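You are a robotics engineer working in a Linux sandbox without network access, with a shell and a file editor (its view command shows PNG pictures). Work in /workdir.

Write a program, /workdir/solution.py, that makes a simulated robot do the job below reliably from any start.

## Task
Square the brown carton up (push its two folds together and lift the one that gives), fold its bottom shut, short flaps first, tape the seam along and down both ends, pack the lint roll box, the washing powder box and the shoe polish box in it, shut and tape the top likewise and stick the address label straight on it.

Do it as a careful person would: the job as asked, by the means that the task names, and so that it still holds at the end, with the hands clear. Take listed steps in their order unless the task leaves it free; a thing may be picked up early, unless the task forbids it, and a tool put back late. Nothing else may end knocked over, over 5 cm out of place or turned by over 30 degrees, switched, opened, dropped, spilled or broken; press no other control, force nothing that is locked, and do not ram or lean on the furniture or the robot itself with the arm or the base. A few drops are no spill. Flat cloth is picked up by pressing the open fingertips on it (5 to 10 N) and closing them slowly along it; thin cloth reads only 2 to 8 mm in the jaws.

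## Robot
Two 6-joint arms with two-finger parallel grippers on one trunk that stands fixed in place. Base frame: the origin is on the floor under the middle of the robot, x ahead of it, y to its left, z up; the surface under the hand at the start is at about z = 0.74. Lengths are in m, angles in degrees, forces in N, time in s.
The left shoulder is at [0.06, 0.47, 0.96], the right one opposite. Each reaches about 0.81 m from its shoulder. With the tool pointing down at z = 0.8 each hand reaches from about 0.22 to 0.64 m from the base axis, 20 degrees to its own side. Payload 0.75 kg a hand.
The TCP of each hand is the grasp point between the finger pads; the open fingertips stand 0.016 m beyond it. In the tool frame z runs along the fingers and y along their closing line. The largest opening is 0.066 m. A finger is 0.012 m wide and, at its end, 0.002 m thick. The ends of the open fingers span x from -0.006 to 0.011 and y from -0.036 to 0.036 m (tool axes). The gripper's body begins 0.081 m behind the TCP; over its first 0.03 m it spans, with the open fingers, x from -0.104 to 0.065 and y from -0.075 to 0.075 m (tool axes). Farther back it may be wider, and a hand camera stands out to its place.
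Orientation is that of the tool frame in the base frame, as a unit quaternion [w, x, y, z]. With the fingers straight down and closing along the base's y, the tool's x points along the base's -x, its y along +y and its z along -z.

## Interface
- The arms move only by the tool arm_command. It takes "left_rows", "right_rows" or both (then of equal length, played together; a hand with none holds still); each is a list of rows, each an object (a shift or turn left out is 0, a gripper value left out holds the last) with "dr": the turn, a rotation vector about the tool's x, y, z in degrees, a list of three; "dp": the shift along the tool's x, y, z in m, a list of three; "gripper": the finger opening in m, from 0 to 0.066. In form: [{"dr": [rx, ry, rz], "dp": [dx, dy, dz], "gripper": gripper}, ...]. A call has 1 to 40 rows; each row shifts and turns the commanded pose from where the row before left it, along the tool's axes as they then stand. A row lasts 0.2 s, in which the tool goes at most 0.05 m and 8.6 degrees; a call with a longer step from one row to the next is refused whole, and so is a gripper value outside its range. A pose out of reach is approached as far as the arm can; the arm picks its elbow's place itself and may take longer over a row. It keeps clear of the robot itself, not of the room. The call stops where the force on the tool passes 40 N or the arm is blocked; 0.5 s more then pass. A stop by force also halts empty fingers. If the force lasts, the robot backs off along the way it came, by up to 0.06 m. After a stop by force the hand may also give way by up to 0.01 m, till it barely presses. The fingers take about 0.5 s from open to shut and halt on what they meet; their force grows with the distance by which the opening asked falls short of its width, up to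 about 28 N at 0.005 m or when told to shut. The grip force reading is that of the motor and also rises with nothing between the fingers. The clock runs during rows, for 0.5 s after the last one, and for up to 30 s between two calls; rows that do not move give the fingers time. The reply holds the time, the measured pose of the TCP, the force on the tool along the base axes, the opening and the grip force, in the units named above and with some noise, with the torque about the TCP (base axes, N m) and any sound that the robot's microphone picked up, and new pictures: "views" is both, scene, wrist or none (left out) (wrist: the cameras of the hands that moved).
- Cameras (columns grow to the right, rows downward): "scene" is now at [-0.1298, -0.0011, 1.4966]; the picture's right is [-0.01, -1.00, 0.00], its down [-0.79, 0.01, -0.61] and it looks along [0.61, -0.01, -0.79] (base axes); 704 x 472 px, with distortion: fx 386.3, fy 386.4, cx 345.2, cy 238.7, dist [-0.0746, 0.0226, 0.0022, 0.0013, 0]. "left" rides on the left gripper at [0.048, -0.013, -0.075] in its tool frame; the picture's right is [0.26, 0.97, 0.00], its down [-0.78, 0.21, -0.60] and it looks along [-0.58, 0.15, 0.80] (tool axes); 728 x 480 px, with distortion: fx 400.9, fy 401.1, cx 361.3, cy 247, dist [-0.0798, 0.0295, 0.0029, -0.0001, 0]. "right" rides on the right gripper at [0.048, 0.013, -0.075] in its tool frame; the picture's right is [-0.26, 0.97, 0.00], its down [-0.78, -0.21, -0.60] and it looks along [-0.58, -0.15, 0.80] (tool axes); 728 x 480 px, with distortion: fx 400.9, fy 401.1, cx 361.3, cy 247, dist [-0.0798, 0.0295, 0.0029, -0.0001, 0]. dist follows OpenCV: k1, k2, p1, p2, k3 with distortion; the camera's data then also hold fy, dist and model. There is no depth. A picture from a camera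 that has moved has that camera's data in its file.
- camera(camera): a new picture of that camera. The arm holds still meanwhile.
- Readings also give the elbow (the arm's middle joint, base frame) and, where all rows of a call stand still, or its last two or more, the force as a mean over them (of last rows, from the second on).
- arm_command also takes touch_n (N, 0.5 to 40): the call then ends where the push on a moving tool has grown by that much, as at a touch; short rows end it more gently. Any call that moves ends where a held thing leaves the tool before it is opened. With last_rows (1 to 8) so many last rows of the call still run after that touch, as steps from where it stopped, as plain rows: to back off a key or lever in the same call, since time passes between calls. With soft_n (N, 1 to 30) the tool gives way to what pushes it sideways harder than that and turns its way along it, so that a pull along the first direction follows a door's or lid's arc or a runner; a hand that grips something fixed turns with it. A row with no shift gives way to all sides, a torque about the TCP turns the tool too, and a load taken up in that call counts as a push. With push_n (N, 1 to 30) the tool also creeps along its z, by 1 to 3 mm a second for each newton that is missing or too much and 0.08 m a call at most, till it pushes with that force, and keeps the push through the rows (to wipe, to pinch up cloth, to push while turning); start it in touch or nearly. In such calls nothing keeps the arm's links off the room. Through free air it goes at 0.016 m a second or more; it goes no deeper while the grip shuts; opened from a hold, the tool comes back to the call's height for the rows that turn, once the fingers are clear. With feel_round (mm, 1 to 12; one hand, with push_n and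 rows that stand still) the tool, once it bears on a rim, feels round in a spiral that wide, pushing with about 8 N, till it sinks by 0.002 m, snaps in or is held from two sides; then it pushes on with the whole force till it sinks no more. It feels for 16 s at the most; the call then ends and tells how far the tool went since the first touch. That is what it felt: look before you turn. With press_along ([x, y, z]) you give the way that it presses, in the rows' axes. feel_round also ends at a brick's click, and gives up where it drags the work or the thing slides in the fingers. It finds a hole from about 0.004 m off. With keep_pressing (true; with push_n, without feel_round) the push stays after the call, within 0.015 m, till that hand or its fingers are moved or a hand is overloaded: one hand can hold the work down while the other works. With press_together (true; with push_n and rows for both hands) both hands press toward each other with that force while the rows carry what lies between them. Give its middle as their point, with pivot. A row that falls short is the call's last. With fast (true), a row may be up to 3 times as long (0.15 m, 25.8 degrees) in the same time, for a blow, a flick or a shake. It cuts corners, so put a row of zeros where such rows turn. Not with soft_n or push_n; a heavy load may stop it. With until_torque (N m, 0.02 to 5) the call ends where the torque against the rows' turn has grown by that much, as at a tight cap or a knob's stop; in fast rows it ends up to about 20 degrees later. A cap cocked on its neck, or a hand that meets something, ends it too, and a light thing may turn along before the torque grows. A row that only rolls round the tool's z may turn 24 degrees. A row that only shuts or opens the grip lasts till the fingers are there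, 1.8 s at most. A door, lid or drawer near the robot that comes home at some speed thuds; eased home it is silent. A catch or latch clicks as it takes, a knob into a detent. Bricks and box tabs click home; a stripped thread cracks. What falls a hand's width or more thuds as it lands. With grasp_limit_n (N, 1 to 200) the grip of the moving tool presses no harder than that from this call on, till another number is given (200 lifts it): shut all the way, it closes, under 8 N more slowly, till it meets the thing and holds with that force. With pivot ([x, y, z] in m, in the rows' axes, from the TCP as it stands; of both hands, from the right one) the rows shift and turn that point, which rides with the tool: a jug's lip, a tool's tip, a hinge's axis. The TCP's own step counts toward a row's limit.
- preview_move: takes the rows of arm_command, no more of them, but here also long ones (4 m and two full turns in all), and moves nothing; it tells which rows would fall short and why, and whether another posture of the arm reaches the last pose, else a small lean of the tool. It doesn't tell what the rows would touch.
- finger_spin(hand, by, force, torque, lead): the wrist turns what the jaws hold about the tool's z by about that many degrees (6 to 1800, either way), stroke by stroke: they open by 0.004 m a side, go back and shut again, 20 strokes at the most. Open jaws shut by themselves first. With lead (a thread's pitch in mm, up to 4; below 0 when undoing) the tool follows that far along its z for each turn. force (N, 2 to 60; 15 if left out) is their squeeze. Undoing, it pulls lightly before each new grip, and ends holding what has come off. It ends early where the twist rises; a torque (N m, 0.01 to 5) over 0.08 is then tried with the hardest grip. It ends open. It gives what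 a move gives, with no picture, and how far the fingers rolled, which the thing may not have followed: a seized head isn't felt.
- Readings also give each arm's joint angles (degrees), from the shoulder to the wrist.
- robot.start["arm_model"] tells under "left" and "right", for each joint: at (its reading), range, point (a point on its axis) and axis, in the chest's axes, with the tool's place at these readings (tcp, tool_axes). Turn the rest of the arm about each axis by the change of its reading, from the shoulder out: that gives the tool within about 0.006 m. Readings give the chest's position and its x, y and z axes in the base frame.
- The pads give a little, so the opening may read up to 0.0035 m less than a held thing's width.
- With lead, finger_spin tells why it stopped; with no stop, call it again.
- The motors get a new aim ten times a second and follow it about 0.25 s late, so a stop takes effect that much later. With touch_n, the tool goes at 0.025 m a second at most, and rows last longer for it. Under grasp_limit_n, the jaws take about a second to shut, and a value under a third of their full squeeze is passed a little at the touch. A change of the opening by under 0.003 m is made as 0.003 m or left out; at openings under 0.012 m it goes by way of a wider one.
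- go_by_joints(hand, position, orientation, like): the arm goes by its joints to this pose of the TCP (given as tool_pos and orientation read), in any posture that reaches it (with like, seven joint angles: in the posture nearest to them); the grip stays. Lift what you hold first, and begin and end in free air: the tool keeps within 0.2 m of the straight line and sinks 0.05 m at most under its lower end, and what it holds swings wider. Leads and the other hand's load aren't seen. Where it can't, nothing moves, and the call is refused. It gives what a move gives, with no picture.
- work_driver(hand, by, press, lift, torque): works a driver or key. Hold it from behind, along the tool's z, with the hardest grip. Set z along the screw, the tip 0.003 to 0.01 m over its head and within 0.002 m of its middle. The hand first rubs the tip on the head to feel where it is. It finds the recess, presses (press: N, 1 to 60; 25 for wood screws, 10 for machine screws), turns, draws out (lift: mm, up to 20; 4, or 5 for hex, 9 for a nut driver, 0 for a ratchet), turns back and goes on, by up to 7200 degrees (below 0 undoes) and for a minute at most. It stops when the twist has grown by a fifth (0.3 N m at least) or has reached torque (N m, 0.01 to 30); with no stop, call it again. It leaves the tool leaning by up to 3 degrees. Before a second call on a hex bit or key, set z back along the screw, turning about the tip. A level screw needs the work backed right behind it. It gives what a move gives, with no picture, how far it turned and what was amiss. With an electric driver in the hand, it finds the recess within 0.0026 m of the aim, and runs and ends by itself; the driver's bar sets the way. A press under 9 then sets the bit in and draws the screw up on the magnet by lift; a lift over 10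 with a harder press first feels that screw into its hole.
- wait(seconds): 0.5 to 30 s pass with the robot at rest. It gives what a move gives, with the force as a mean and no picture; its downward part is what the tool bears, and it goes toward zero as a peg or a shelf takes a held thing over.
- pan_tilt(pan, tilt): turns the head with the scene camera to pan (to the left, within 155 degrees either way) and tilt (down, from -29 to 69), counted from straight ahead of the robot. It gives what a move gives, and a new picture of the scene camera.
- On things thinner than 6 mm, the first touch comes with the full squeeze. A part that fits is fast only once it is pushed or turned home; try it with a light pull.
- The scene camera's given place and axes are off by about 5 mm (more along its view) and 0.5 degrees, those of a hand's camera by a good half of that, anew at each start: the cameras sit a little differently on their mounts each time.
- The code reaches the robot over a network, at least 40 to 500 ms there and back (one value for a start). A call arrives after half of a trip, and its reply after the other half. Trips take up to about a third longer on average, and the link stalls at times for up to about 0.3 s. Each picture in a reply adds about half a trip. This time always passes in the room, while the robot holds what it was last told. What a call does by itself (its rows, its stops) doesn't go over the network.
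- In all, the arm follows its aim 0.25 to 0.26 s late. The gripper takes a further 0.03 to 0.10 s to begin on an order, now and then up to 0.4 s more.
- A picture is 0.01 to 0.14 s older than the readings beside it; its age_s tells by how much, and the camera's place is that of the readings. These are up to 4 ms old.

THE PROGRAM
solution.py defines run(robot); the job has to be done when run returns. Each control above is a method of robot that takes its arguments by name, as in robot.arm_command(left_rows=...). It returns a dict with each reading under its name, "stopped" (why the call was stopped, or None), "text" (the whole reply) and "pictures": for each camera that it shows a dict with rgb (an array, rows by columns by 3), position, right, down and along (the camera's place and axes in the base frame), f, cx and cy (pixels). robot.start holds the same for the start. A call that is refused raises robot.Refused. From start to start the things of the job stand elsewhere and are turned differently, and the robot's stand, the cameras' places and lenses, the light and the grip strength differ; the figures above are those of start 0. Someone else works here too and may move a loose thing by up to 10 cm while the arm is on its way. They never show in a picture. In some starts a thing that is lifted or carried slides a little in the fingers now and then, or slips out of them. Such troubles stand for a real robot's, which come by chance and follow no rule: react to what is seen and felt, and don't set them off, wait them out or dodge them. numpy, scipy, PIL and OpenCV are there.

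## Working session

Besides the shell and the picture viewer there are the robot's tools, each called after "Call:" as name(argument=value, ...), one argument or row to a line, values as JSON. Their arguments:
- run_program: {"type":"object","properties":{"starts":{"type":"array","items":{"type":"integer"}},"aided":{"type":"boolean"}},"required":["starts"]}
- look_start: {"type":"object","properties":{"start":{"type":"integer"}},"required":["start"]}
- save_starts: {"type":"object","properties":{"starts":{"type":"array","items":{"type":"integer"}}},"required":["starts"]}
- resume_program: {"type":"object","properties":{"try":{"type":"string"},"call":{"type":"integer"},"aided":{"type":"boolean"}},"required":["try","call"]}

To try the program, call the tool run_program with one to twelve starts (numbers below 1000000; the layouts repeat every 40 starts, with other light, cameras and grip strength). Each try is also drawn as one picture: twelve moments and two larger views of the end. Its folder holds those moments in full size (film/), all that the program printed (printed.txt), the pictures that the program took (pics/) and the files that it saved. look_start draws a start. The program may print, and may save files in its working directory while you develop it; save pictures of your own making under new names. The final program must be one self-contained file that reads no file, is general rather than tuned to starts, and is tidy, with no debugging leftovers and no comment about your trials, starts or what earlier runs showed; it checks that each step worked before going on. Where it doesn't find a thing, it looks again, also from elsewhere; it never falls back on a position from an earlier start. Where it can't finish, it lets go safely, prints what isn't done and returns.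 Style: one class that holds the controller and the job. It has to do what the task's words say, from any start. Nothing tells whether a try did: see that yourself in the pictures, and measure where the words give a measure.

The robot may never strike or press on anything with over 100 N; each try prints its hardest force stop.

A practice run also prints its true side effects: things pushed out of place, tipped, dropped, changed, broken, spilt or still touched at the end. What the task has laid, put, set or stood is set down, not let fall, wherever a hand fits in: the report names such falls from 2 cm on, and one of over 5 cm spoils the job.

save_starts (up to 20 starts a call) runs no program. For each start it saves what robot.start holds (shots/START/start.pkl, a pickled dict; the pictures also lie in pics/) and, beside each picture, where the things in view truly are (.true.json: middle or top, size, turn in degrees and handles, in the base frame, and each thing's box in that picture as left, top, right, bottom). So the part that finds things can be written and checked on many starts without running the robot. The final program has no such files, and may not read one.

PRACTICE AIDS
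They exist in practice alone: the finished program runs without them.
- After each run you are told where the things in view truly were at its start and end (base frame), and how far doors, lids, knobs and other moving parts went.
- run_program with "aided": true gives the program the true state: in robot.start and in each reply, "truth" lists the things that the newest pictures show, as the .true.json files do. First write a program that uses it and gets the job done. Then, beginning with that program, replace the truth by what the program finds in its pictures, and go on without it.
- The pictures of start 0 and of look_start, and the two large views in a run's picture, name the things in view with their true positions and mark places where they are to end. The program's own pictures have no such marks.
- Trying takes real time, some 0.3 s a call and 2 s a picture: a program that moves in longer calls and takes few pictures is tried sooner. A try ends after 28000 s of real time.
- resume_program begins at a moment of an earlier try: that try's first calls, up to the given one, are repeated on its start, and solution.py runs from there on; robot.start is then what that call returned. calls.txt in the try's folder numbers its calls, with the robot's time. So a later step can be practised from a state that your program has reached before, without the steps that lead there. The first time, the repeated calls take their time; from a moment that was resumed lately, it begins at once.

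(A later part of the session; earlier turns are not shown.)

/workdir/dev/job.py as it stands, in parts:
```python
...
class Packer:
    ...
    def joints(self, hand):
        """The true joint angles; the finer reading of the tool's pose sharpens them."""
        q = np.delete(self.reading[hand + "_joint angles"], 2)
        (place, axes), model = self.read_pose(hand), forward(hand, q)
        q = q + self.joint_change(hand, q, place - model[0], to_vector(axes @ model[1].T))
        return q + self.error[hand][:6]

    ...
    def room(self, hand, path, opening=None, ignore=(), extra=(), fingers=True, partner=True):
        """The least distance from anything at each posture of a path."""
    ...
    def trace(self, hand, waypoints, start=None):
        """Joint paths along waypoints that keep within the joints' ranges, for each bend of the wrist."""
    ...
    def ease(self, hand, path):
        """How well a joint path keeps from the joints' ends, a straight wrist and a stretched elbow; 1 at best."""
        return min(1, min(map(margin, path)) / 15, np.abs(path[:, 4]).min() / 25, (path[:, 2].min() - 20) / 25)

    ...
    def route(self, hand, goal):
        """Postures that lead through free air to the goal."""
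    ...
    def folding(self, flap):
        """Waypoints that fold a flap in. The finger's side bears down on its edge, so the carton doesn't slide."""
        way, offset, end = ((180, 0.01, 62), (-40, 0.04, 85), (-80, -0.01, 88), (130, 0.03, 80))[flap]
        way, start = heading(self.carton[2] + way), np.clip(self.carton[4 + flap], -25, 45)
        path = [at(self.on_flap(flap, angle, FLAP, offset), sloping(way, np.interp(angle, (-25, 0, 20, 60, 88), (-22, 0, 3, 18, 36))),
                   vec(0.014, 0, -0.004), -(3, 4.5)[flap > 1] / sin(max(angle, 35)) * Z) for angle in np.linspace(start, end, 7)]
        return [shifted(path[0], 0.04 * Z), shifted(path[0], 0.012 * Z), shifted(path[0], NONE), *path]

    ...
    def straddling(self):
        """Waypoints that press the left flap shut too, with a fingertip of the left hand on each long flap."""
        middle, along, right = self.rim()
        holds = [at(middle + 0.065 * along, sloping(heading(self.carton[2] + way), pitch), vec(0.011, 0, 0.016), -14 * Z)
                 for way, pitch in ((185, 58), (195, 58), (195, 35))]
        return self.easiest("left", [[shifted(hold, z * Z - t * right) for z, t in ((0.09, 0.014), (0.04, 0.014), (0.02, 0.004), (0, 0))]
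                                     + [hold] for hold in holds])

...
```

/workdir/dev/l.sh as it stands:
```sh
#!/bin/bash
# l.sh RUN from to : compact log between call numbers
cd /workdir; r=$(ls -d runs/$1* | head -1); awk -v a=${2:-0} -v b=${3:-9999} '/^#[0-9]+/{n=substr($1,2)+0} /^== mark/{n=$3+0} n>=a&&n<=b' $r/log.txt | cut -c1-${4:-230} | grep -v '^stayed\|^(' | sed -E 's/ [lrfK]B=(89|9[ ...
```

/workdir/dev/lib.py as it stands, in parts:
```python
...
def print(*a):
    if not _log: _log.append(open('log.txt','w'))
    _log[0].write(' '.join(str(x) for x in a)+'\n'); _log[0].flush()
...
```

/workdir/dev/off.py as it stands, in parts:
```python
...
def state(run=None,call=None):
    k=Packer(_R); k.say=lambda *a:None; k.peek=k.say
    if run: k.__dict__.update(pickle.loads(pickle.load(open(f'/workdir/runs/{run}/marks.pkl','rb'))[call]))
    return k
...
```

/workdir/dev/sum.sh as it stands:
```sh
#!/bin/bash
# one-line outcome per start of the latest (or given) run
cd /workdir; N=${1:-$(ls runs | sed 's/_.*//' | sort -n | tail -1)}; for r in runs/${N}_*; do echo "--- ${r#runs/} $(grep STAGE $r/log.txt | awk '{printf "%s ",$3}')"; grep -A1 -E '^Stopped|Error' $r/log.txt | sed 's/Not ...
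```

Call:
run_program(
  starts=[41,42,44,72,79],
  aided=true,
)

```text
start 41: the program ran to its end; ended at 414 s after 255 calls; force stops 0; side effects: none; picture: runs/133_start41/film.png
truly, at the start (base frame, m): brown carton middle [0.373, -0.047, 0.742], turned -82.0 degrees; lint roll box middle [0.618, -0.058, 0.763], turned 70.0 degrees; brown carton inside top [0.329, -0.053, 0.818], turned -82.0 degrees; washing powder box middle [0.633, -0.165, 0.76], turned -129.0 degrees; shoe polish box middle [0.637, -0.282, 0.758], turned -104.0 degrees; address label middle [0.43, 0.187, 0.815], turned -129.0 degrees; label feeder middle [0.45, 0.171, 0.777], turned -129.0 degrees; brown carton left top flap middle [0.452, 0.0, 0.748], turned to 0.0 degrees (shut 90.0, open 0.0); brown carton left wall middle [0.368, -0.012, 0.748], turned to 2.0 degrees (shut 90.0, open 0.0); brown carton front top flap middle [0.461, -0.034, 0.742], turned to 0.0 degrees (shut 90.0, open 0.0); brown carton left bottom flap middle [0.284, -0.024, 0.748], turned to 0.0 degrees (shut 90.0, open 0.0); brown carton back bottom flap middle [0.307, -0.208, 0.751], turned to 0.0 degrees (shut 90.0, open 0.0); brown carton front bottom flap middle [0.285, -0.06, 0.742], turned to 0.0 degrees (shut 90.0, open 0.0); brown carton back wall middle [0.395, -0.195, 0.751], turned to 178.0 degrees (shut 90.0, open 0.0); brown carton back top flap middle [0.483, -0.182, 0.751], turned to 0.0 degrees (shut 90.0, open 0.0); red tape gun middle [0.434, -0.442, 0.769], turned -5.0 degrees
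truly, at the end (base frame, m): brown carton middle [0.366, -0.212, 0.866], turned -42.0 degrees; lint roll box middle [0.618, -0.058, 0.763], turned 70.0 degrees; washing powder box middle [0.633, -0.165, 0.76], turned -129.0 degrees; shoe polish box middle [0.637, -0.282, 0.758], turned -104.0 degrees; address label middle [0.43, 0.187, 0.815], turned -129.0 degrees; red tape gun middle [0.434, -0.442, 0.769], turned -5.0 degrees; brown carton front bottom flap middle [0.386, -0.19, 0.941], turned to 51.6 degrees (shut 90.0, open 0.0); twin castor middle [0.555, 0.508, 0.784], turned -90.0 degrees; twin castor middle [0.555, 0.432, 0.784], turned -90.0 degrees; brown carton right bottom flap middle [0.471, -0.204, 0.908], turned to 97.4 degrees (shut 90.0, open 0.0); twin castor middle [0.635, 0.508, 0.784], turned -90.0 degrees; castor block middle [0.595, 0.48, 0.753], turned -90.0 degrees; twin castor middle [0.635, 0.432, 0.784], turned -90.0 degrees; brown carton front top flap middle [0.365, -0.213, 0.778], turned to -1.1 degrees (shut 90.0, open 0.0); brown carton back bottom flap middle [0.452, -0.115, 0.947], turned to 38.7 degrees (shut 90.0, open 0.0)
truly, parts that move: brown carton left top flap turns from 90 (shut) to 0 (open) degrees: 0 at the start, 0 to 0 on the way, 0 at the end; brown carton left wall turns from 90 (shut) to 0 (open) degrees: 2 at the start, 2 to 135 on the way, 90.5 at the end; brown carton front top flap turns from 90 (shut) to 0 (open) degrees: 0 at the start, -2.4 to 3 on the way, -1.1 at the end; brown carton left bottom flap turns from 90 (shut) to 0 (open) degrees: 0 at the start, -13.9 to 99.5 on the way, 86.6 at the end; brown carton back bottom flap turns from 90 (shut) to 0 (open) degrees: 0 at the start, -8.5 to 78.2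 on the way, 38.7 at the end; brown carton front bottom flap turns from 90 (shut) to 0 (open) degrees: 0 at the start, -1.5 to 90.9 on the way, 51.6 at the end; brown carton back wall turns from 90 (shut) to 0 (open) degrees: 178 at the start, 45 to 178 on the way, 89.5 at the end; brown carton back top flap turns from 90 (shut) to 0 (open) degrees: 0 at the start, -1.8 to 4.1 on the way, 1.8 at the end

start 42: the program ran to its end; ended at 342 s after 216 calls; force stops 0; side effects: none; picture: runs/133_start42/film.png
truly, at the start (base frame, m): brown carton middle [0.333, -0.04, 0.742], turned -79.0 degrees; lint roll box middle [0.531, 0.092, 0.763], turned -105.0 degrees; brown carton inside top [0.289, -0.048, 0.818], turned -79.0 degrees; washing powder box middle [0.551, -0.062, 0.76], turned -91.0 degrees; shoe polish box middle [0.542, -0.24, 0.758], turned -143.0 degrees; address label middle [0.355, 0.229, 0.815], turned -69.0 degrees; label feeder middle [0.38, 0.238, 0.777], turned -69.0 degrees; brown carton left wall middle [0.326, -0.006, 0.748], turned to 2.0 degrees (shut 90.0, open 0.0); brown carton left top flap middle [0.41, 0.01, 0.748], turned to 0.0 degrees (shut 90.0, open 0.0); brown carton left bottom flap middle [0.243, -0.021, 0.748], turned to 0.0 degrees (shut 90.0, open 0.0); brown carton front top flap middle [0.42, -0.023, 0.742], turned to 0.0 degrees (shut 90.0, open 0.0); brown carton back wall middle [0.361, -0.187, 0.751], turned to 178.0 degrees (shut 90.0, open 0.0); brown carton back bottom flap middle [0.273, -0.204, 0.751], turned to 0.0 degrees (shut 90.0, open 0.0); brown carton front bottom flap middle [0.245, -0.057, 0.742], turned to 0.0 degrees (shut 90.0, open 0.0); brown carton back top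 flap middle [0.448, -0.171, 0.751], turned to 0.0 degrees (shut 90.0, open 0.0); red tape gun middle [0.438, -0.385, 0.769], turned -5.0 degrees
truly, at the end (base frame, m): lint roll box middle [0.606, 0.125, 0.763], turned -113.0 degrees; brown carton inside top [0.386, -0.006, 0.818], turned -92.0 degrees; washing powder box middle [0.61, -0.131, 0.76], turned -67.0 degrees; shoe polish box middle [0.58, -0.278, 0.758], turned 145.0 degrees; address label middle [0.355, 0.229, 0.815], turned -69.0 degrees; twin castor middle [0.455, 0.482, 0.784], turned -90.0 degrees; twin castor middle [0.455, 0.559, 0.784], turned -90.0 degrees; twin castor middle [0.535, 0.482, 0.784], turned -90.0 degrees; twin castor middle [0.535, 0.558, 0.784], turned -90.0 degrees; castor block middle [0.495, 0.53, 0.753], turned -90.0 degrees; red tape gun middle [0.438, -0.385, 0.769], turned -5.0 degrees; label feeder middle [0.38, 0.238, 0.777], turned -69.0 degrees
truly, parts that move: brown carton left wall turns from 90 (shut) to 0 (open) degrees: 2 at the start, 2 to 2 on the way, 2 at the end; brown carton left top flap turns from 90 (shut) to 0 (open) degrees: 0 at the start, 0 to 0 on the way, 0 at the end; brown carton left bottom flap turns from 90 (shut) to 0 (open) degrees: 0 at the start, 0 to 0 on the way, 0 at the end; brown carton front top flap turns from 90 (shut) to 0 (open) degrees: 0 at the start, 0 to 0 on the way, 0 at the end; brown carton back wall turns from 90 (shut) to 0 (open) degrees: 178 at the start, 178 to 178 on the way, 178 at the end; brown carton back bottom flap turns from 90 (shut) to 0 (open) degrees: 0 at the start, 0 to 0 on the way, 0 at the end; brown carton front bottom flap turns from 90 (shut) to 0 (open) degrees: 0 at the start, 0 to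 0 on the way, 0 at the end; brown carton back top flap turns from 90 (shut) to 0 (open) degrees: 0 at the start, 0 to 0 on the way, 0 at the end

start 44: the program ran to its end; ended at 350 s after 187 calls; force stops 0; side effects: none; picture: runs/133_start44/film.png
truly, at the start (base frame, m): lint roll box middle [0.339, 0.14, 0.763], turned -41.0 degrees; brown carton inside top [0.266, -0.085, 0.818], turned -95.0 degrees; washing powder box middle [0.515, -0.089, 0.76], turned 51.0 degrees; shoe polish box middle [0.523, -0.299, 0.758], turned -10.0 degrees; address label middle [0.465, 0.137, 0.815], turned -71.0 degrees; label feeder middle [0.49, 0.146, 0.777], turned -71.0 degrees; brown carton left top flap middle [0.398, -0.061, 0.748], turned to 0.0 degrees (shut 90.0, open 0.0); brown carton left wall middle [0.313, -0.054, 0.748], turned to 2.0 degrees (shut 90.0, open 0.0); brown carton back top flap middle [0.386, -0.245, 0.751], turned to 0.0 degrees (shut 90.0, open 0.0); twin castor middle [0.455, 0.382, 0.784], turned -90.0 degrees; brown carton back wall middle [0.297, -0.238, 0.751], turned to 178.0 degrees (shut 90.0, open 0.0); brown carton front top flap middle [0.399, -0.096, 0.742], turned to 0.0 degrees (shut 90.0, open 0.0); brown carton left bottom flap middle [0.228, -0.046, 0.748], turned to 0.0 degrees (shut 90.0, open 0.0); twin castor middle [0.535, 0.382, 0.784], turned -90.0 degrees; brown carton back bottom flap middle [0.209, -0.231, 0.751], turned to 0.0 degrees (shut 90.0, open 0.0); red tape gun middle [0.373, -0.442, 0.769], turned -1.0 degrees
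truly, at the end (base frame, m): brown carton middle [0.339, -0.059, 0.742], turned -93.0 degrees; lint roll box middle [0.339, 0.14, 0.763], turned -41.0 degrees; brown carton inside top [0.295, -0.057, 0.818], turned -93.0 degrees; washing powder box middle [0.601, -0.137, 0.76], turned 112.0 degrees; shoe polish box middle [0.544, -0.323, 0.758], turned -38.0 degrees; address label middle [0.465, 0.137, 0.815], turned -71.0 degrees; twin castor middle [0.455, 0.459, 0.784], turned -90.0 degrees; red tape gun middle [0.373, -0.442, 0.769], turned -1.0 degrees; twin castor middle [0.455, 0.382, 0.784], turned -90.0 degrees; twin castor middle [0.535, 0.458, 0.784], turned -90.0 degrees; twin castor middle [0.535, 0.382, 0.784], turned -90.0 degrees; castor block middle [0.495, 0.43, 0.753], turned -90.0 degrees
truly, parts that move: brown carton left top flap turns from 90 (shut) to 0 (open) degrees: 0 at the start, 0 to 0 on the way, 0 at the end; brown carton left wall turns from 90 (shut) to 0 (open) degrees: 2 at the start, 2 to 2 on the way, 2 at the end; brown carton back top flap turns from 90 (shut) to 0 (open) degrees: 0 at the start, 0 to 0 on the way, 0 at the end; brown carton back wall turns from 90 (shut) to 0 (open) degrees: 178 at the start, 178 to 178 on the way, 178 at the end; brown carton front top flap turns from 90 (shut) to 0 (open) degrees: 0 at the start, 0 to 0 on the way, 0 at the end; brown carton left bottom flap turns from 90 (shut) to 0 (open) degrees: 0 at the start, 0 to 0 on the way, 0 at the end; brown carton back bottom flap turns from 90 (shut) to 0 (open) degrees: 0 at the start, 0 to 0 on the way, 0 at the end; brown carton front bottom flap turns from 90 (shut) to 0 (open) degrees: 0 at the start, 0 to 0 on the way, 0 at the end

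start 72: the program ran to its end; ended at 886 s after 492 calls; force stops 1, the hardest at 44 N; side effects: none; picture: runs/133_start72/film.png
truly, at the start (base frame, m): brown carton middle [0.453, -0.081, 0.742], turned -91.0 degrees; lint roll box middle [0.633, -0.08, 0.765], turned 51.0 degrees; brown carton inside top [0.409, -0.08, 0.818], turned -91.0 degrees; washing powder box middle [0.632, -0.195, 0.76], turned -71.0 degrees; shoe polish box middle [0.643, -0.304, 0.758], turned 29.0 degrees; address label middle [0.433, 0.133, 0.815], turned -104.0 degrees; brown carton back bottom flap middle [0.362, -0.229, 0.751], turned to 0.0 degrees (shut 90.0, open 0.0); brown carton back wall middle [0.451, -0.23, 0.751], turned to 178.0 degrees (shut 90.0, open 0.0); brown carton front bottom flap middle [0.364, -0.079, 0.742], turned to 0.0 degrees (shut 90.0, open 0.0); brown carton left bottom flap middle [0.369, -0.044, 0.748], turned to 0.0 degrees (shut 90.0, open 0.0); brown carton back top flap middle [0.54, -0.232, 0.751], turned to 0.0 degrees (shut 90.0, open 0.0); brown carton left wall middle [0.454, -0.045, 0.748], turned to 2.0 degrees (shut 90.0, open 0.0); label feeder middle [0.458, 0.127, 0.777], turned -104.0 degrees; brown carton front top flap middle [0.542, -0.082, 0.742], turned to -0.0 degrees (shut 90.0, open 0.0); red tape gun middle [0.429, -0.477, 0.769], turned 17.0 degrees; brown carton left top flap middle [0.539, -0.047, 0.748], turned to 0.0 degrees (shut 90.0, open 0.0)
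truly, at the end (base frame, m): brown carton middle [0.406, -0.006, 0.792], turned -89.0 degrees; lint roll box middle [0.631, -0.082, 0.763], turned 53.0 degrees; washing powder box middle [0.348, 0.063, 0.767], turned -88.0 degrees; shoe polish box middle [0.643, -0.304, 0.758], turned 29.0 degrees; address label middle [0.438, 0.157, 0.815], turned -114.0 degrees; red tape gun middle [0.421, -0.484, 0.769], turned 16.0 degrees; twin castor middle [0.555, 0.458, 0.784], turned -90.0 degrees; twin castor middle [0.555, 0.382, 0.784], turned -90.0 degrees; twin castor middle [0.635, 0.458, 0.784], turned -90.0 degrees; castor block middle [0.595, 0.43, 0.753], turned -90.0 degrees; twin castor middle [0.635, 0.382, 0.784], turned -90.0 degrees
truly, parts that move: brown carton back bottom flap turns from 90 (shut) to 0 (open) degrees: 0 at the start, -20.4 to 90.3 on the way, 90.2 at the end; brown carton back wall turns from 90 (shut) to 0 (open) degrees: 178 at the start, 47.8 to 178 on the way, 91.9 at the end; brown carton front bottom flap turns from 90 (shut) to 0 (open) degrees: 0 at the start, -1.6 to 90.6 on the way, 90.1 at the end; brown carton left bottom flap turns from 90 (shut) to 0 (open) degrees: 0 at the start, -13.8 to 102.1 on the way, 89.8 at the end; brown carton back top flap turns from 90 (shut) to 0 (open) degrees: 0 at the start, -0.4 to 8 on the way, -0.3 at the end; brown carton left wall turns from 90 (shut) to 0 (open) degrees: 2 at the start, 2 to 132.2 on the way, 88.1 at the end; brown carton front top flap turns from 90 (shut) to 0 (open) degrees: -0 at the start, -75.7 to 6.3 on the way, -38 at the end; brown carton left top flap turns from 90 (shut) to 0 (open) degrees: 0 at the start, -17.6 to 0 on the way, -4.7 at the end

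start 79: the program ran to its end; ended at 1203 s after 713 calls; force stops 0; side effects: none; picture: runs/133_start79/film.png
truly, at the start (base frame, m): brown carton middle [0.296, -0.041, 0.742], turned -91.0 degrees; lint roll box middle [0.515, -0.108, 0.763], turned -94.0 degrees; brown carton inside top [0.251, -0.04, 0.818], turned -91.0 degrees; washing powder box middle [0.58, -0.287, 0.76], turned 177.0 degrees; shoe polish box middle [0.485, -0.291, 0.758], turned -5.0 degrees; address label middle [0.442, 0.122, 0.815], turned -60.0 degrees; brown carton back top flap middle [0.381, -0.194, 0.751], turned to 0.0 degrees (shut 90.0, open 0.0); red tape gun middle [0.474, -0.493, 0.769], turned -11.0 degrees; label feeder middle [0.465, 0.134, 0.777], turned -60.0 degrees; brown carton left top flap middle [0.381, -0.008, 0.748], turned to 0.0 degrees (shut 90.0, open 0.0); brown carton left wall middle [0.296, -0.006, 0.748], turned to 2.0 degrees (shut 90.0, open 0.0); brown carton back wall middle [0.292, -0.191, 0.751], turned to 178.0 degrees (shut 90.0, open 0.0); brown carton front top flap middle [0.384, -0.044, 0.742], turned to 0.0 degrees (shut 90.0, open 0.0); brown carton left bottom flap middle [0.212, -0.004, 0.748], turned to 0.0 degrees (shut 90.0, open 0.0); brown carton back bottom flap middle [0.203, -0.189, 0.751], turned to 0.0 degrees (shut 90.0, open 0.0); twin castor middle [0.455, 0.383, 0.784], turned -90.0 degrees
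truly, at the end (base frame, m): brown carton middle [0.452, -0.086, 0.792], turned -44.0 degrees; shoe polish box middle [0.425, -0.134, 0.765], turned -45.0 degrees; address label middle [0.443, 0.122, 0.815], turned -61.0 degrees; twin castor middle [0.455, 0.459, 0.784], turned -90.0 degrees; twin castor middle [0.455, 0.383, 0.784], turned -90.0 degrees; red tape gun middle [0.463, -0.497, 0.769], turned -13.0 degrees; twin castor middle [0.535, 0.459, 0.784], turned -90.0 degrees; twin castor middle [0.535, 0.383, 0.784], turned -90.0 degrees; castor block middle [0.495, 0.43, 0.753], turned -90.0 degrees; brown carton back top flap middle [0.366, -0.172, 0.871], turned to 51.8 degrees (shut 90.0, open 0.0); brown carton right top flap middle [0.453, -0.19, 0.837], turned to 97.3 degrees (shut 90.0, open 0.0); brown carton back wall middle [0.344, -0.196, 0.798], turned to 89.0 degrees (shut 90.0, open 0.0); brown carton right wall middle [0.478, -0.218, 0.795], turned to 91.0 degrees (shut 90.0, open 0.0)
truly, parts that move: brown carton back top flap turns from 90 (shut) to 0 (open) degrees: 0 at the start, -1.5 to 90.7 on the way, 51.8 at the end; brown carton left top flap turns from 90 (shut) to 0 (open) degrees: 0 at the start, -14.1 to 99.7 on the way, 87.9 at the end; brown carton left wall turns from 90 (shut) to 0 (open) degrees: 2 at the start, 2 to 135 on the way, 91 at the end; brown carton back wall turns from 90 (shut) to 0 (open) degrees: 178 at the start, 45 to 178 on the way, 89 at the end; brown carton front top flap turns from 90 (shut) to 0 (open) degrees: 0 at the start, -89.1 to 3.5 on the way, -14.9 at the end; brown carton left bottom flap turns from 90 (shut) to 0 (open) degrees: 0 at the start, -14.2 to 107.6 on the way, 89.6 at the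 end; brown carton back bottom flap turns from 90 (shut) to 0 (open) degrees: 0 at the start, -20.5 to 87.9 on the way, 87.8 at the end; brown carton front bottom flap turns from 90 (shut) to 0 (open) degrees: 0 at the start, -1.6 to 90.7 on the way, 87.8 at the end
```

```bash
cd /workdir; dev/sum.sh
```

```text
--- 133_start41 86 126 140 
Stopped: the left arm is held up on its way. 
travel < approach < hold_shut < fold_flaps < shut < work
== mark 237 FAILED t=393
--- 133_start42 86 
Stopped: the flat carton doesn't get to a free place. 
make_room < square_up < work
== mark 216 FAILED t=341
--- 133_start44 86 
Stopped: the flat carton doesn't get to a free place. 
make_room < square_up < work
== mark 185 FAILED t=346
--- 133_start72 86 133 146 262 351 408 
Stopped: the right arm can't follow its path. 
move < go < take_box < carry_box < move_a_box < pack < fill < work
tape [1. 1. 1. 1.]
== mark 488 FAILED t=881
--- 133_start79 86 178 193 308 398 458 611 
Stopped: the left arm is held up on its way. 
travel < approach < fold < fold_flaps < shut < work
tape [1. 1. 1. 1.]
== mark 699 FAILED t=1188
```

```bash
cd /workdir; dev/l.sh 133_start41 205 237 170; echo; dev/l.sh 133_start79 680 699 170; echo; dev/l.sh 133_start42 86 216 130 | grep -A1 'flat'; echo;  dev/l.sh 133_start44 86 216 130| grep -A1 'flat'
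```

```text
#209 T KB=-8 C[.334 -.202 .866] y-44 lB=99 rB=97
#212 T KB=-8 KT=2 C[.335 -.201 .866] y-44 fB=28 lB=99 rB=97
#214 T KB=-8 KT=-2 C[.332 -.205 .866] y-44 fT=3 lB=100 rB=97
#216 T KB=-8 C[.332 -.204 .866] y-44 fB=45 fT=2 lB=100 rB=97
press [-2.061 -1.12 -2.777]
#221 T KB=-8 C[.333 -.204 .866] y-44 fT=2 lB=100 rB=97
== mark 222 right t=374
#227 T KB=-8 C[.333 -.203 .866] y-44 rB=97
#231 T KB=14 C[.333 -.203 .866] y-44 rB=97
#233 T KB=78 C[.333 -.203 .866] y-44 rB=97
#235 T KB=39 C[.333 -.203 .866] y-44 rB=97
REFUSED go_by_joints it found no way there; nothing moved
Stopped: the left arm is held up on its way. Not done: fold the bottom tape the bottom turn it over pack the boxes fold the top tape the top stick the label on
travel < approach < hold_shut < fold_flaps < shut < work
#237 T KB=39 box:[.618 -.058 .763] y70 t0 box:[.633 -.165 .76] y-129 t0 box:[.637 -.282 .758] y-104 t0 C[.333 -.203 .866] y-44 gun:[.
== mark 237 FAILED t=393

#684 T KB=88 C[.446 -.091] y-46 t88 fB=88 fT=-15 lT=99 rT=97
#687 T KB=88 KT=32 C[.445 -.093 .795] y-46 fB=88 fT=-15 lT=100 rT=97
#689 T KB=88 KT=91 C[.446 -.092 .793] y-46 t88 fB=88 fT=-15 lT=99 rT=97
#691 T KB=88 KT=46 C[.446 -.091] y-46 t88 fB=88 fT=-15 lT=99 rT=97
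press [-1.203 -.92 -.709]
#696 T KB=88 KT=91 C[.446 -.09] y-45 t88 fB=88 fT=-15 lT=99 rT=97
== mark 697 right t=1186
REFUSED go_by_joints it found no way there; nothing moved
Stopped: the left arm is held up on its way. Not done: fold the top tape the top stick the label on
travel < approach < fold < fold_flaps < shut < work
#699 T KB=88 KT=90 box:[.346 -.067 .773] y-46 t2 box:[.386 -.1 .769] y135 t5 box:[.421 -.137 .765] y-45 t6 C[.446 -.09] y-45 t88 fB=88 fT=-
== mark 699 FAILED t=1188

refine flat [.341 -.115 99] [. -.001 -.67 ] .254
slid flat [.341 -.114 100] [.38 -.12 84. ]
#134 T C[.336 -.04 .742] y-79 t0 lw=2
refine flat [.345 -.114 100] [. . -.261] .264
slid flat [.345 -.114 100] [.4 -.12 84. ]
#149 T C[.389 -.041 .742] y-83 t0 lw=2
--
refine flat [.393 -.12 97] [.001 -.005 .031] .293
slid flat [.392 -.115 97] [.42 -.09 78. ]
#182 T C[.389 -.041 .742] y-83 t0 lw=2
refine flat [.405 -.102 96] [.001 -.003 .353] .299
slid flat [.404 -.1 95] [.42 -.09 78. ]
#196 T C[.389 -.041 .742] y-83 t0 lw=2
refine flat [.423 -.086 88] [. -.004 .328] .274
slid flat [.423 -.082 88] [.42 -.09 78. ]
#212 T C[.389 -.041 .742] y-83 t0 lw=2
Stopped: the flat carton doesn't get to a free place. Not done: square the carton up stand it up fold the bottom tape the botto
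make_room < square_up < work

refine flat [.309 -.163 86] [-. -. .147] .252
slid flat [.309 -.163 86] [.34 -.15 90. ]
#128 T C[.342 -.073 .742] y-91 t0 lw=2
refine flat [.346 -.147 90] [. . -.1] .275
slid flat [.346 -.147 90] [.34 -.135 84. ]
#143 T C[.337 -.061 .742] y-93 t0 lw=2
refine flat [.338 -.135 88] [-.001 . -.362] .273
slid flat [.339 -.136 89] [.34 -.135 84. ]
#155 T C[.337 -.061 .742] y-93 t0 lw=2
refine flat [.339 -.136 89] [-. -. .027] .263
slid flat [.339 -.135 89] [.34 -.135 84. ]
#169 T C[.338 -.06 .742] y-93 t0 lw=2
refine flat [.339 -.134 88] [-. . -.374] .270
slid flat [.339 -.135 89] [.34 -.135 84. ]
#181 T C[.339 -.059 .742] y-93 t0 lw=2
Stopped: the flat carton doesn't get to a free place. Not done: square the carton up stand it up fold the bottom tape the botto
make_room < square_up < work
```

```bash
cd /workdir; dev/l.sh 133_start72 351 488 190 | grep -v '^carton'; dev/l.sh 133_start79 193 310 170 | grep -v press
```

```text
== mark 351 STAGE5 t=645
== mark 351 fetched t=645
#360 T KT=2 C[.335 -.193 .866] y-43 fT=2 lw=88 rB=97
#363 T C[.257 -.076 .884] y-89 t92 fT=2 lw=88 rB=97
#365 T C[.258 -.075 .866] y-90 fT=2 lw=88 rB=97
== mark 365 across t=672
#375 T C[.258 -.075 .866] y-90 fT=2 lw=88 rB=97
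#378 T C[.254 -.077 .889] y-87 fT=2 lw=88 rB=97
#380 T C[.254 -.077 .889] y-87 lw=88 rB=96
#382 T C[.412 -.071 .814] y-89 lw=88
#384 T C[.411 -.07] y-89 lw=88
#391 T C[.411 -.07] y-89 lw=88
pinch .002
#404 T C[.407 -.007 .794] y-90 t89 lT=-18 lw=88 rT=4
== mark 408 STAGE6 t=753
#418 T C[.407 -.007] y-90 lT=-5 lw=88
pinch .002
#428 T C[.406 -.006] y-89 fT=-76 lT=-5 lw=88
#430 T C[.406 -.006] y-89 fT=-38 lT=-5 lw=88
#437 T C[.406 -.006] y-89 fT=-38 lT=-5 lw=88
== mark 437 splayed t=802
refine washing powder box [.63 -.19 19] [-.003 . 1.544] .538
#451 r [.651 -.178 .781] e[-8 -7 -21] F[2 0 4] w0.057 stopped in row 1 (right hand): the force on the tool passed its limit at 44 N (the readings are from after t
== mark 456 pack t=829
refine washing powder box [.586 -.151 24] [-.002 -.001 .802] .560
== mark 467 held t=846
#472 T C[.406 -.006] y-89 fT=-38 lT=-5 lw=88
#476 T box:[.348 .063 .777] y-89 t26 C[.406 -.006] y-89 fT=-38 lT=-5 lw=88
packed [.346 .062 1.122] .304
#480 T box:[.348 .063 .767] y-88 t0 C[.406 -.006] y-89 fT=-38 lT=-5 lw=88
== mark 483 pack t=875
refine shoe polish box [.646 -.296 119] [.003 .005 -1.418] .599
Stopped: the right arm can't follow its path. Not done: pack the boxes fold the top tape the top stick the label on
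move < go < take_box < carry_box < move_a_box < pack < fill < work
#488 T box:[.348 .063 .767] y-88 t0 box:[.631 -.082 .763] y53 t0 box:[.643 -.304 .758] y29 t0 C[.406 -.006] y-89 fT=-38 gun:[.421 -.484 .7
== mark 488 FAILED t=881
#193 T C[.266 -.056 .866] y-84 lw=72
== mark 193 STAGE3 t=333
#199 T KB=-5 C[.266 -.056 .866] y-84 lw=72
pinch .002
pinch .003
#205 T KB=-5 C[.34 -.201 .866] y-46 lB=-14 lw=93
== mark 207 carried t=359
#212 T KB=-5 C[.34 -.201 .866] y-46 lw=93
#216 T KB=-5 C[.34 -.201 .866] y-46 lB=20 lw=93
#218 T KB=-4 C[.34 -.201 .866] y-46 lB=59 lw=93
#220 T KB=-5 C[.34 -.201 .866] y-45 lB=28 lw=93
#228 T KB=-5 C[.339 -.204 .866] y-44 lB=106
#240 T KB=-5 C[.337 -.203 .866] y-44 lB=107 rB=17
#242 T KB=-5 C[.334 -.199 .866] y-45 lB=107 rB=83
#244 T KB=-5 C[.332 -.198 .866] y-45 lB=106 lw=88 rB=42
#250 T KB=-5 C[.332 -.198 .866] y-45 lB=107 lw=88 rB=42
#254 T KB=-5 C[.332 -.198 .866] y-45 lB=107 rB=138
#256 T KB=-5 C[.336 -.204 .866] y-44 fB=-2 lB=108 rB=172
#259 T KB=-5 C[.335 -.204 .866] y-45 lB=108 rB=98
== mark 259 far t=445
REFUSED go_by_joints it found no way there; nothing moved
#266 T KB=-5 C[.335 -.204 .866] y-45 lB=108 rB=98
#269 T KB=-5 KT=3 C[.337 -.202 .866] y-45 fB=26 fT=-2 lB=108 rB=98
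#271 T KB=-5 C[.332 -.207 .866] y-45 fB=88 fT=3 lB=108 rB=98
#273 T KB=-5 C[.33 -.204 .866] y-45 fB=44 lB=107 rB=98
#278 T KB=-5 C[.33 -.204 .866] y-45 fT=2 lB=107 rB=98
== mark 279 right t=477
#285 T KB=-5 C[.33 -.204 .866] y-45 fT=2 rB=98
#289 T KB=17 C[.33 -.204 .866] y-45 fT=2 rB=98
#291 T KB=80 C[.33 -.204 .866] y-45 rB=98
#293 T KB=40 C[.33 -.204 .866] y-45 rB=98
#307 T KB=82 C[.33 -.204 .866] y-45 rB=98
== mark 308 STAGE4 t=517
refine gun [.478 -.495 -11] [.002 -.003 .298] .479
pinch .022
gun [59 1.704 .69 -.01 .001] .433
```

```bash
cd /workdir/dev; grep -h press ../runs/133_start79/log.txt | head -4; python - <<'P'
from off import *
np.set_printoptions(precision=0)
for r,n,f in (('133_start41',237,lambda d:d.straddling()),('133_start79',699,lambda d:d.folding(LEFT)),('133_start79',259,lambda d:d.folding(RIGHT))):
    d=state(r,n); h='right' if n==259 else 'left'; print(r,d.joints(h),d.room(h,[d.joints(h)])*1000)
    for p in d.trace(h,f(d)): print('   ',p[0],p[-1],round(d.ease(h,p),2), d.route(h,p[0])[:-1])
P
grep -c REFUSED ../runs/13[23]*/log.txt | sed 's/.*runs.//' | tr '\n' ' '; grep -n 'def nearest' -B32 -A12 ../src/a_head.py
```

```text
press [-5.244  0.577 -6.504]
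press [-3.12   1.28   1.907]
press [-1.675 -0.552 -4.667]
press [2.711 1.707 3.866]
133_start41 [ 49.  39.  71. -85. -44.  73.] [-10.]
    [ 67.  43.  36. -15.  73.  30.] [ 69.  43.  53. -18.  57.  37.] 0.64 [array([ 60.,  38.,  33., -28.,  88.,  24.])]
    [  67.   43.   36.  165.  -73. -150.] [  69.   43.   53.  162.  -57. -143.] 0.64 [array([ 53.,  31.,  74., -80., -38.,  61.])]
133_start79 [ 53.  26.  80. -62. -10.  83.] [81.]
    [  40.   48.   75.  117.   66. -131.] [ 53.  51.  65.  73.  38. -94.] 1 [array([ 45.,  35.,  73.,  54.,  27., -54.]), array([  35.,   38.,   65.,  121.,   66., -131.])]
    [ 40.  48.  75. -63. -66.  49.] [  53.   51.   65. -107.  -38.   86.] 1 []
133_start79 [ 30.  15.  77.   3.  76. -14.] [15.]
    [  32.  -13.  149.  150.   51. -160.] [  38.    7.  126.  111.   15. -122.] 0.57 [array([ 28.,   3.,  84.,  41.,  75., -32.])]
    [ 32. -13. 149. -30. -51.  20.] [ 38.   7. 126. -69. -15.  58.] 0.59 [array([ 36.,  16.,  72.,  -6.,  72., -11.]), array([ 38., -21., 145., -24., -70.,  25.])]
132_start0/log.txt:1 132_start24/log.txt:0 132_start36/log.txt:0 132_start7/log.txt:1 133_start41/log.txt:4 133_start42/log.txt:0 133_start44/log.txt:0 133_start72/log.txt:2 133_start79/log.txt:4 125-def shoulder(hand):
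126-    return vec(0.06, -0.47 * SIDE[hand], 0.96)
127-
128-
129-def forward(hand, q):
130-    """The TCP, the tool's axes, the elbow and the wrist at these joint angles."""
131-    s = SIDE[hand]
132-    axes = turn(Z, s * q[0]) @ turn(Y, q[1])
133-    elbow = shoulder(hand) + axes @ UPPER_ARM
134-    axes = axes @ turn(Y, q[2])
135-    wrist = elbow + axes[:, 2] * FOREARM
136-    axes = axes @ turn(Z, s * q[3]) @ turn(Y, q[4]) @ turn(Z, s * q[5])
137-    return wrist + axes[:, 2] * WRIST, axes, elbow, wrist
138-
139-
140-def inverse(hand, waypoint):
141-    """The joint angles for a pose, with the wrist bent either way; none if it is out of reach."""
142-    s, upper = SIDE[hand], np.linalg.norm(UPPER_ARM)
143-    w = waypoint[0] - waypoint[1][:, 2] * WRIST - shoulder(hand)
144-    d = np.linalg.norm(w)
145-    if not 0.1 < d < upper + FOREARM - 0.008:
146-        return []
147-    slope = np.degrees(np.arctan2(np.hypot(w[0], w[1]), w[2]))
148-    lift = slope - np.degrees(np.arccos((upper**2 + d * d - FOREARM**2) / (2 * upper * d))
149-                              + np.arctan2(UPPER_ARM[0], UPPER_ARM[2]))
150-    pitch = slope + np.degrees(np.arccos((FOREARM**2 + d * d - upper**2) / (2 * FOREARM * d)))
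151-    m = (turn(Z, azimuth(w)) @ turn(Y, pitch)).T @ waypoint[1]
152-    bend = np.degrees(np.arccos(np.clip(m[2, 2], -1, 1)))
153-    return [vec(s * azimuth(w), lift, pitch - lift, s * azimuth(k * m[:, 2]), k * bend,
154-                s * azimuth((-k * m[2, 0], k * m[2, 1]))) for k in (1, -1)]
155-
156-
157:def nearest(hand, waypoint, like):
158-    found = [like + wrap(q - like) for q in inverse(hand, waypoint)]
159-    return min(found, key=lambda q: np.abs(q - like).sum()) if found else None
160-
161-
162-def margin(q):
163-    return min((q - LIMITS[:, 0]).min(), (LIMITS[:, 1] - q).min())
164-
165-
166-def jacobian(hand, q):
167-    """The TCP's shift and turn for a turn of each joint (radians)."""
168-    s = SIDE[hand]
169-    tcp, axes, elbow, wrist = forward(hand, q)
```

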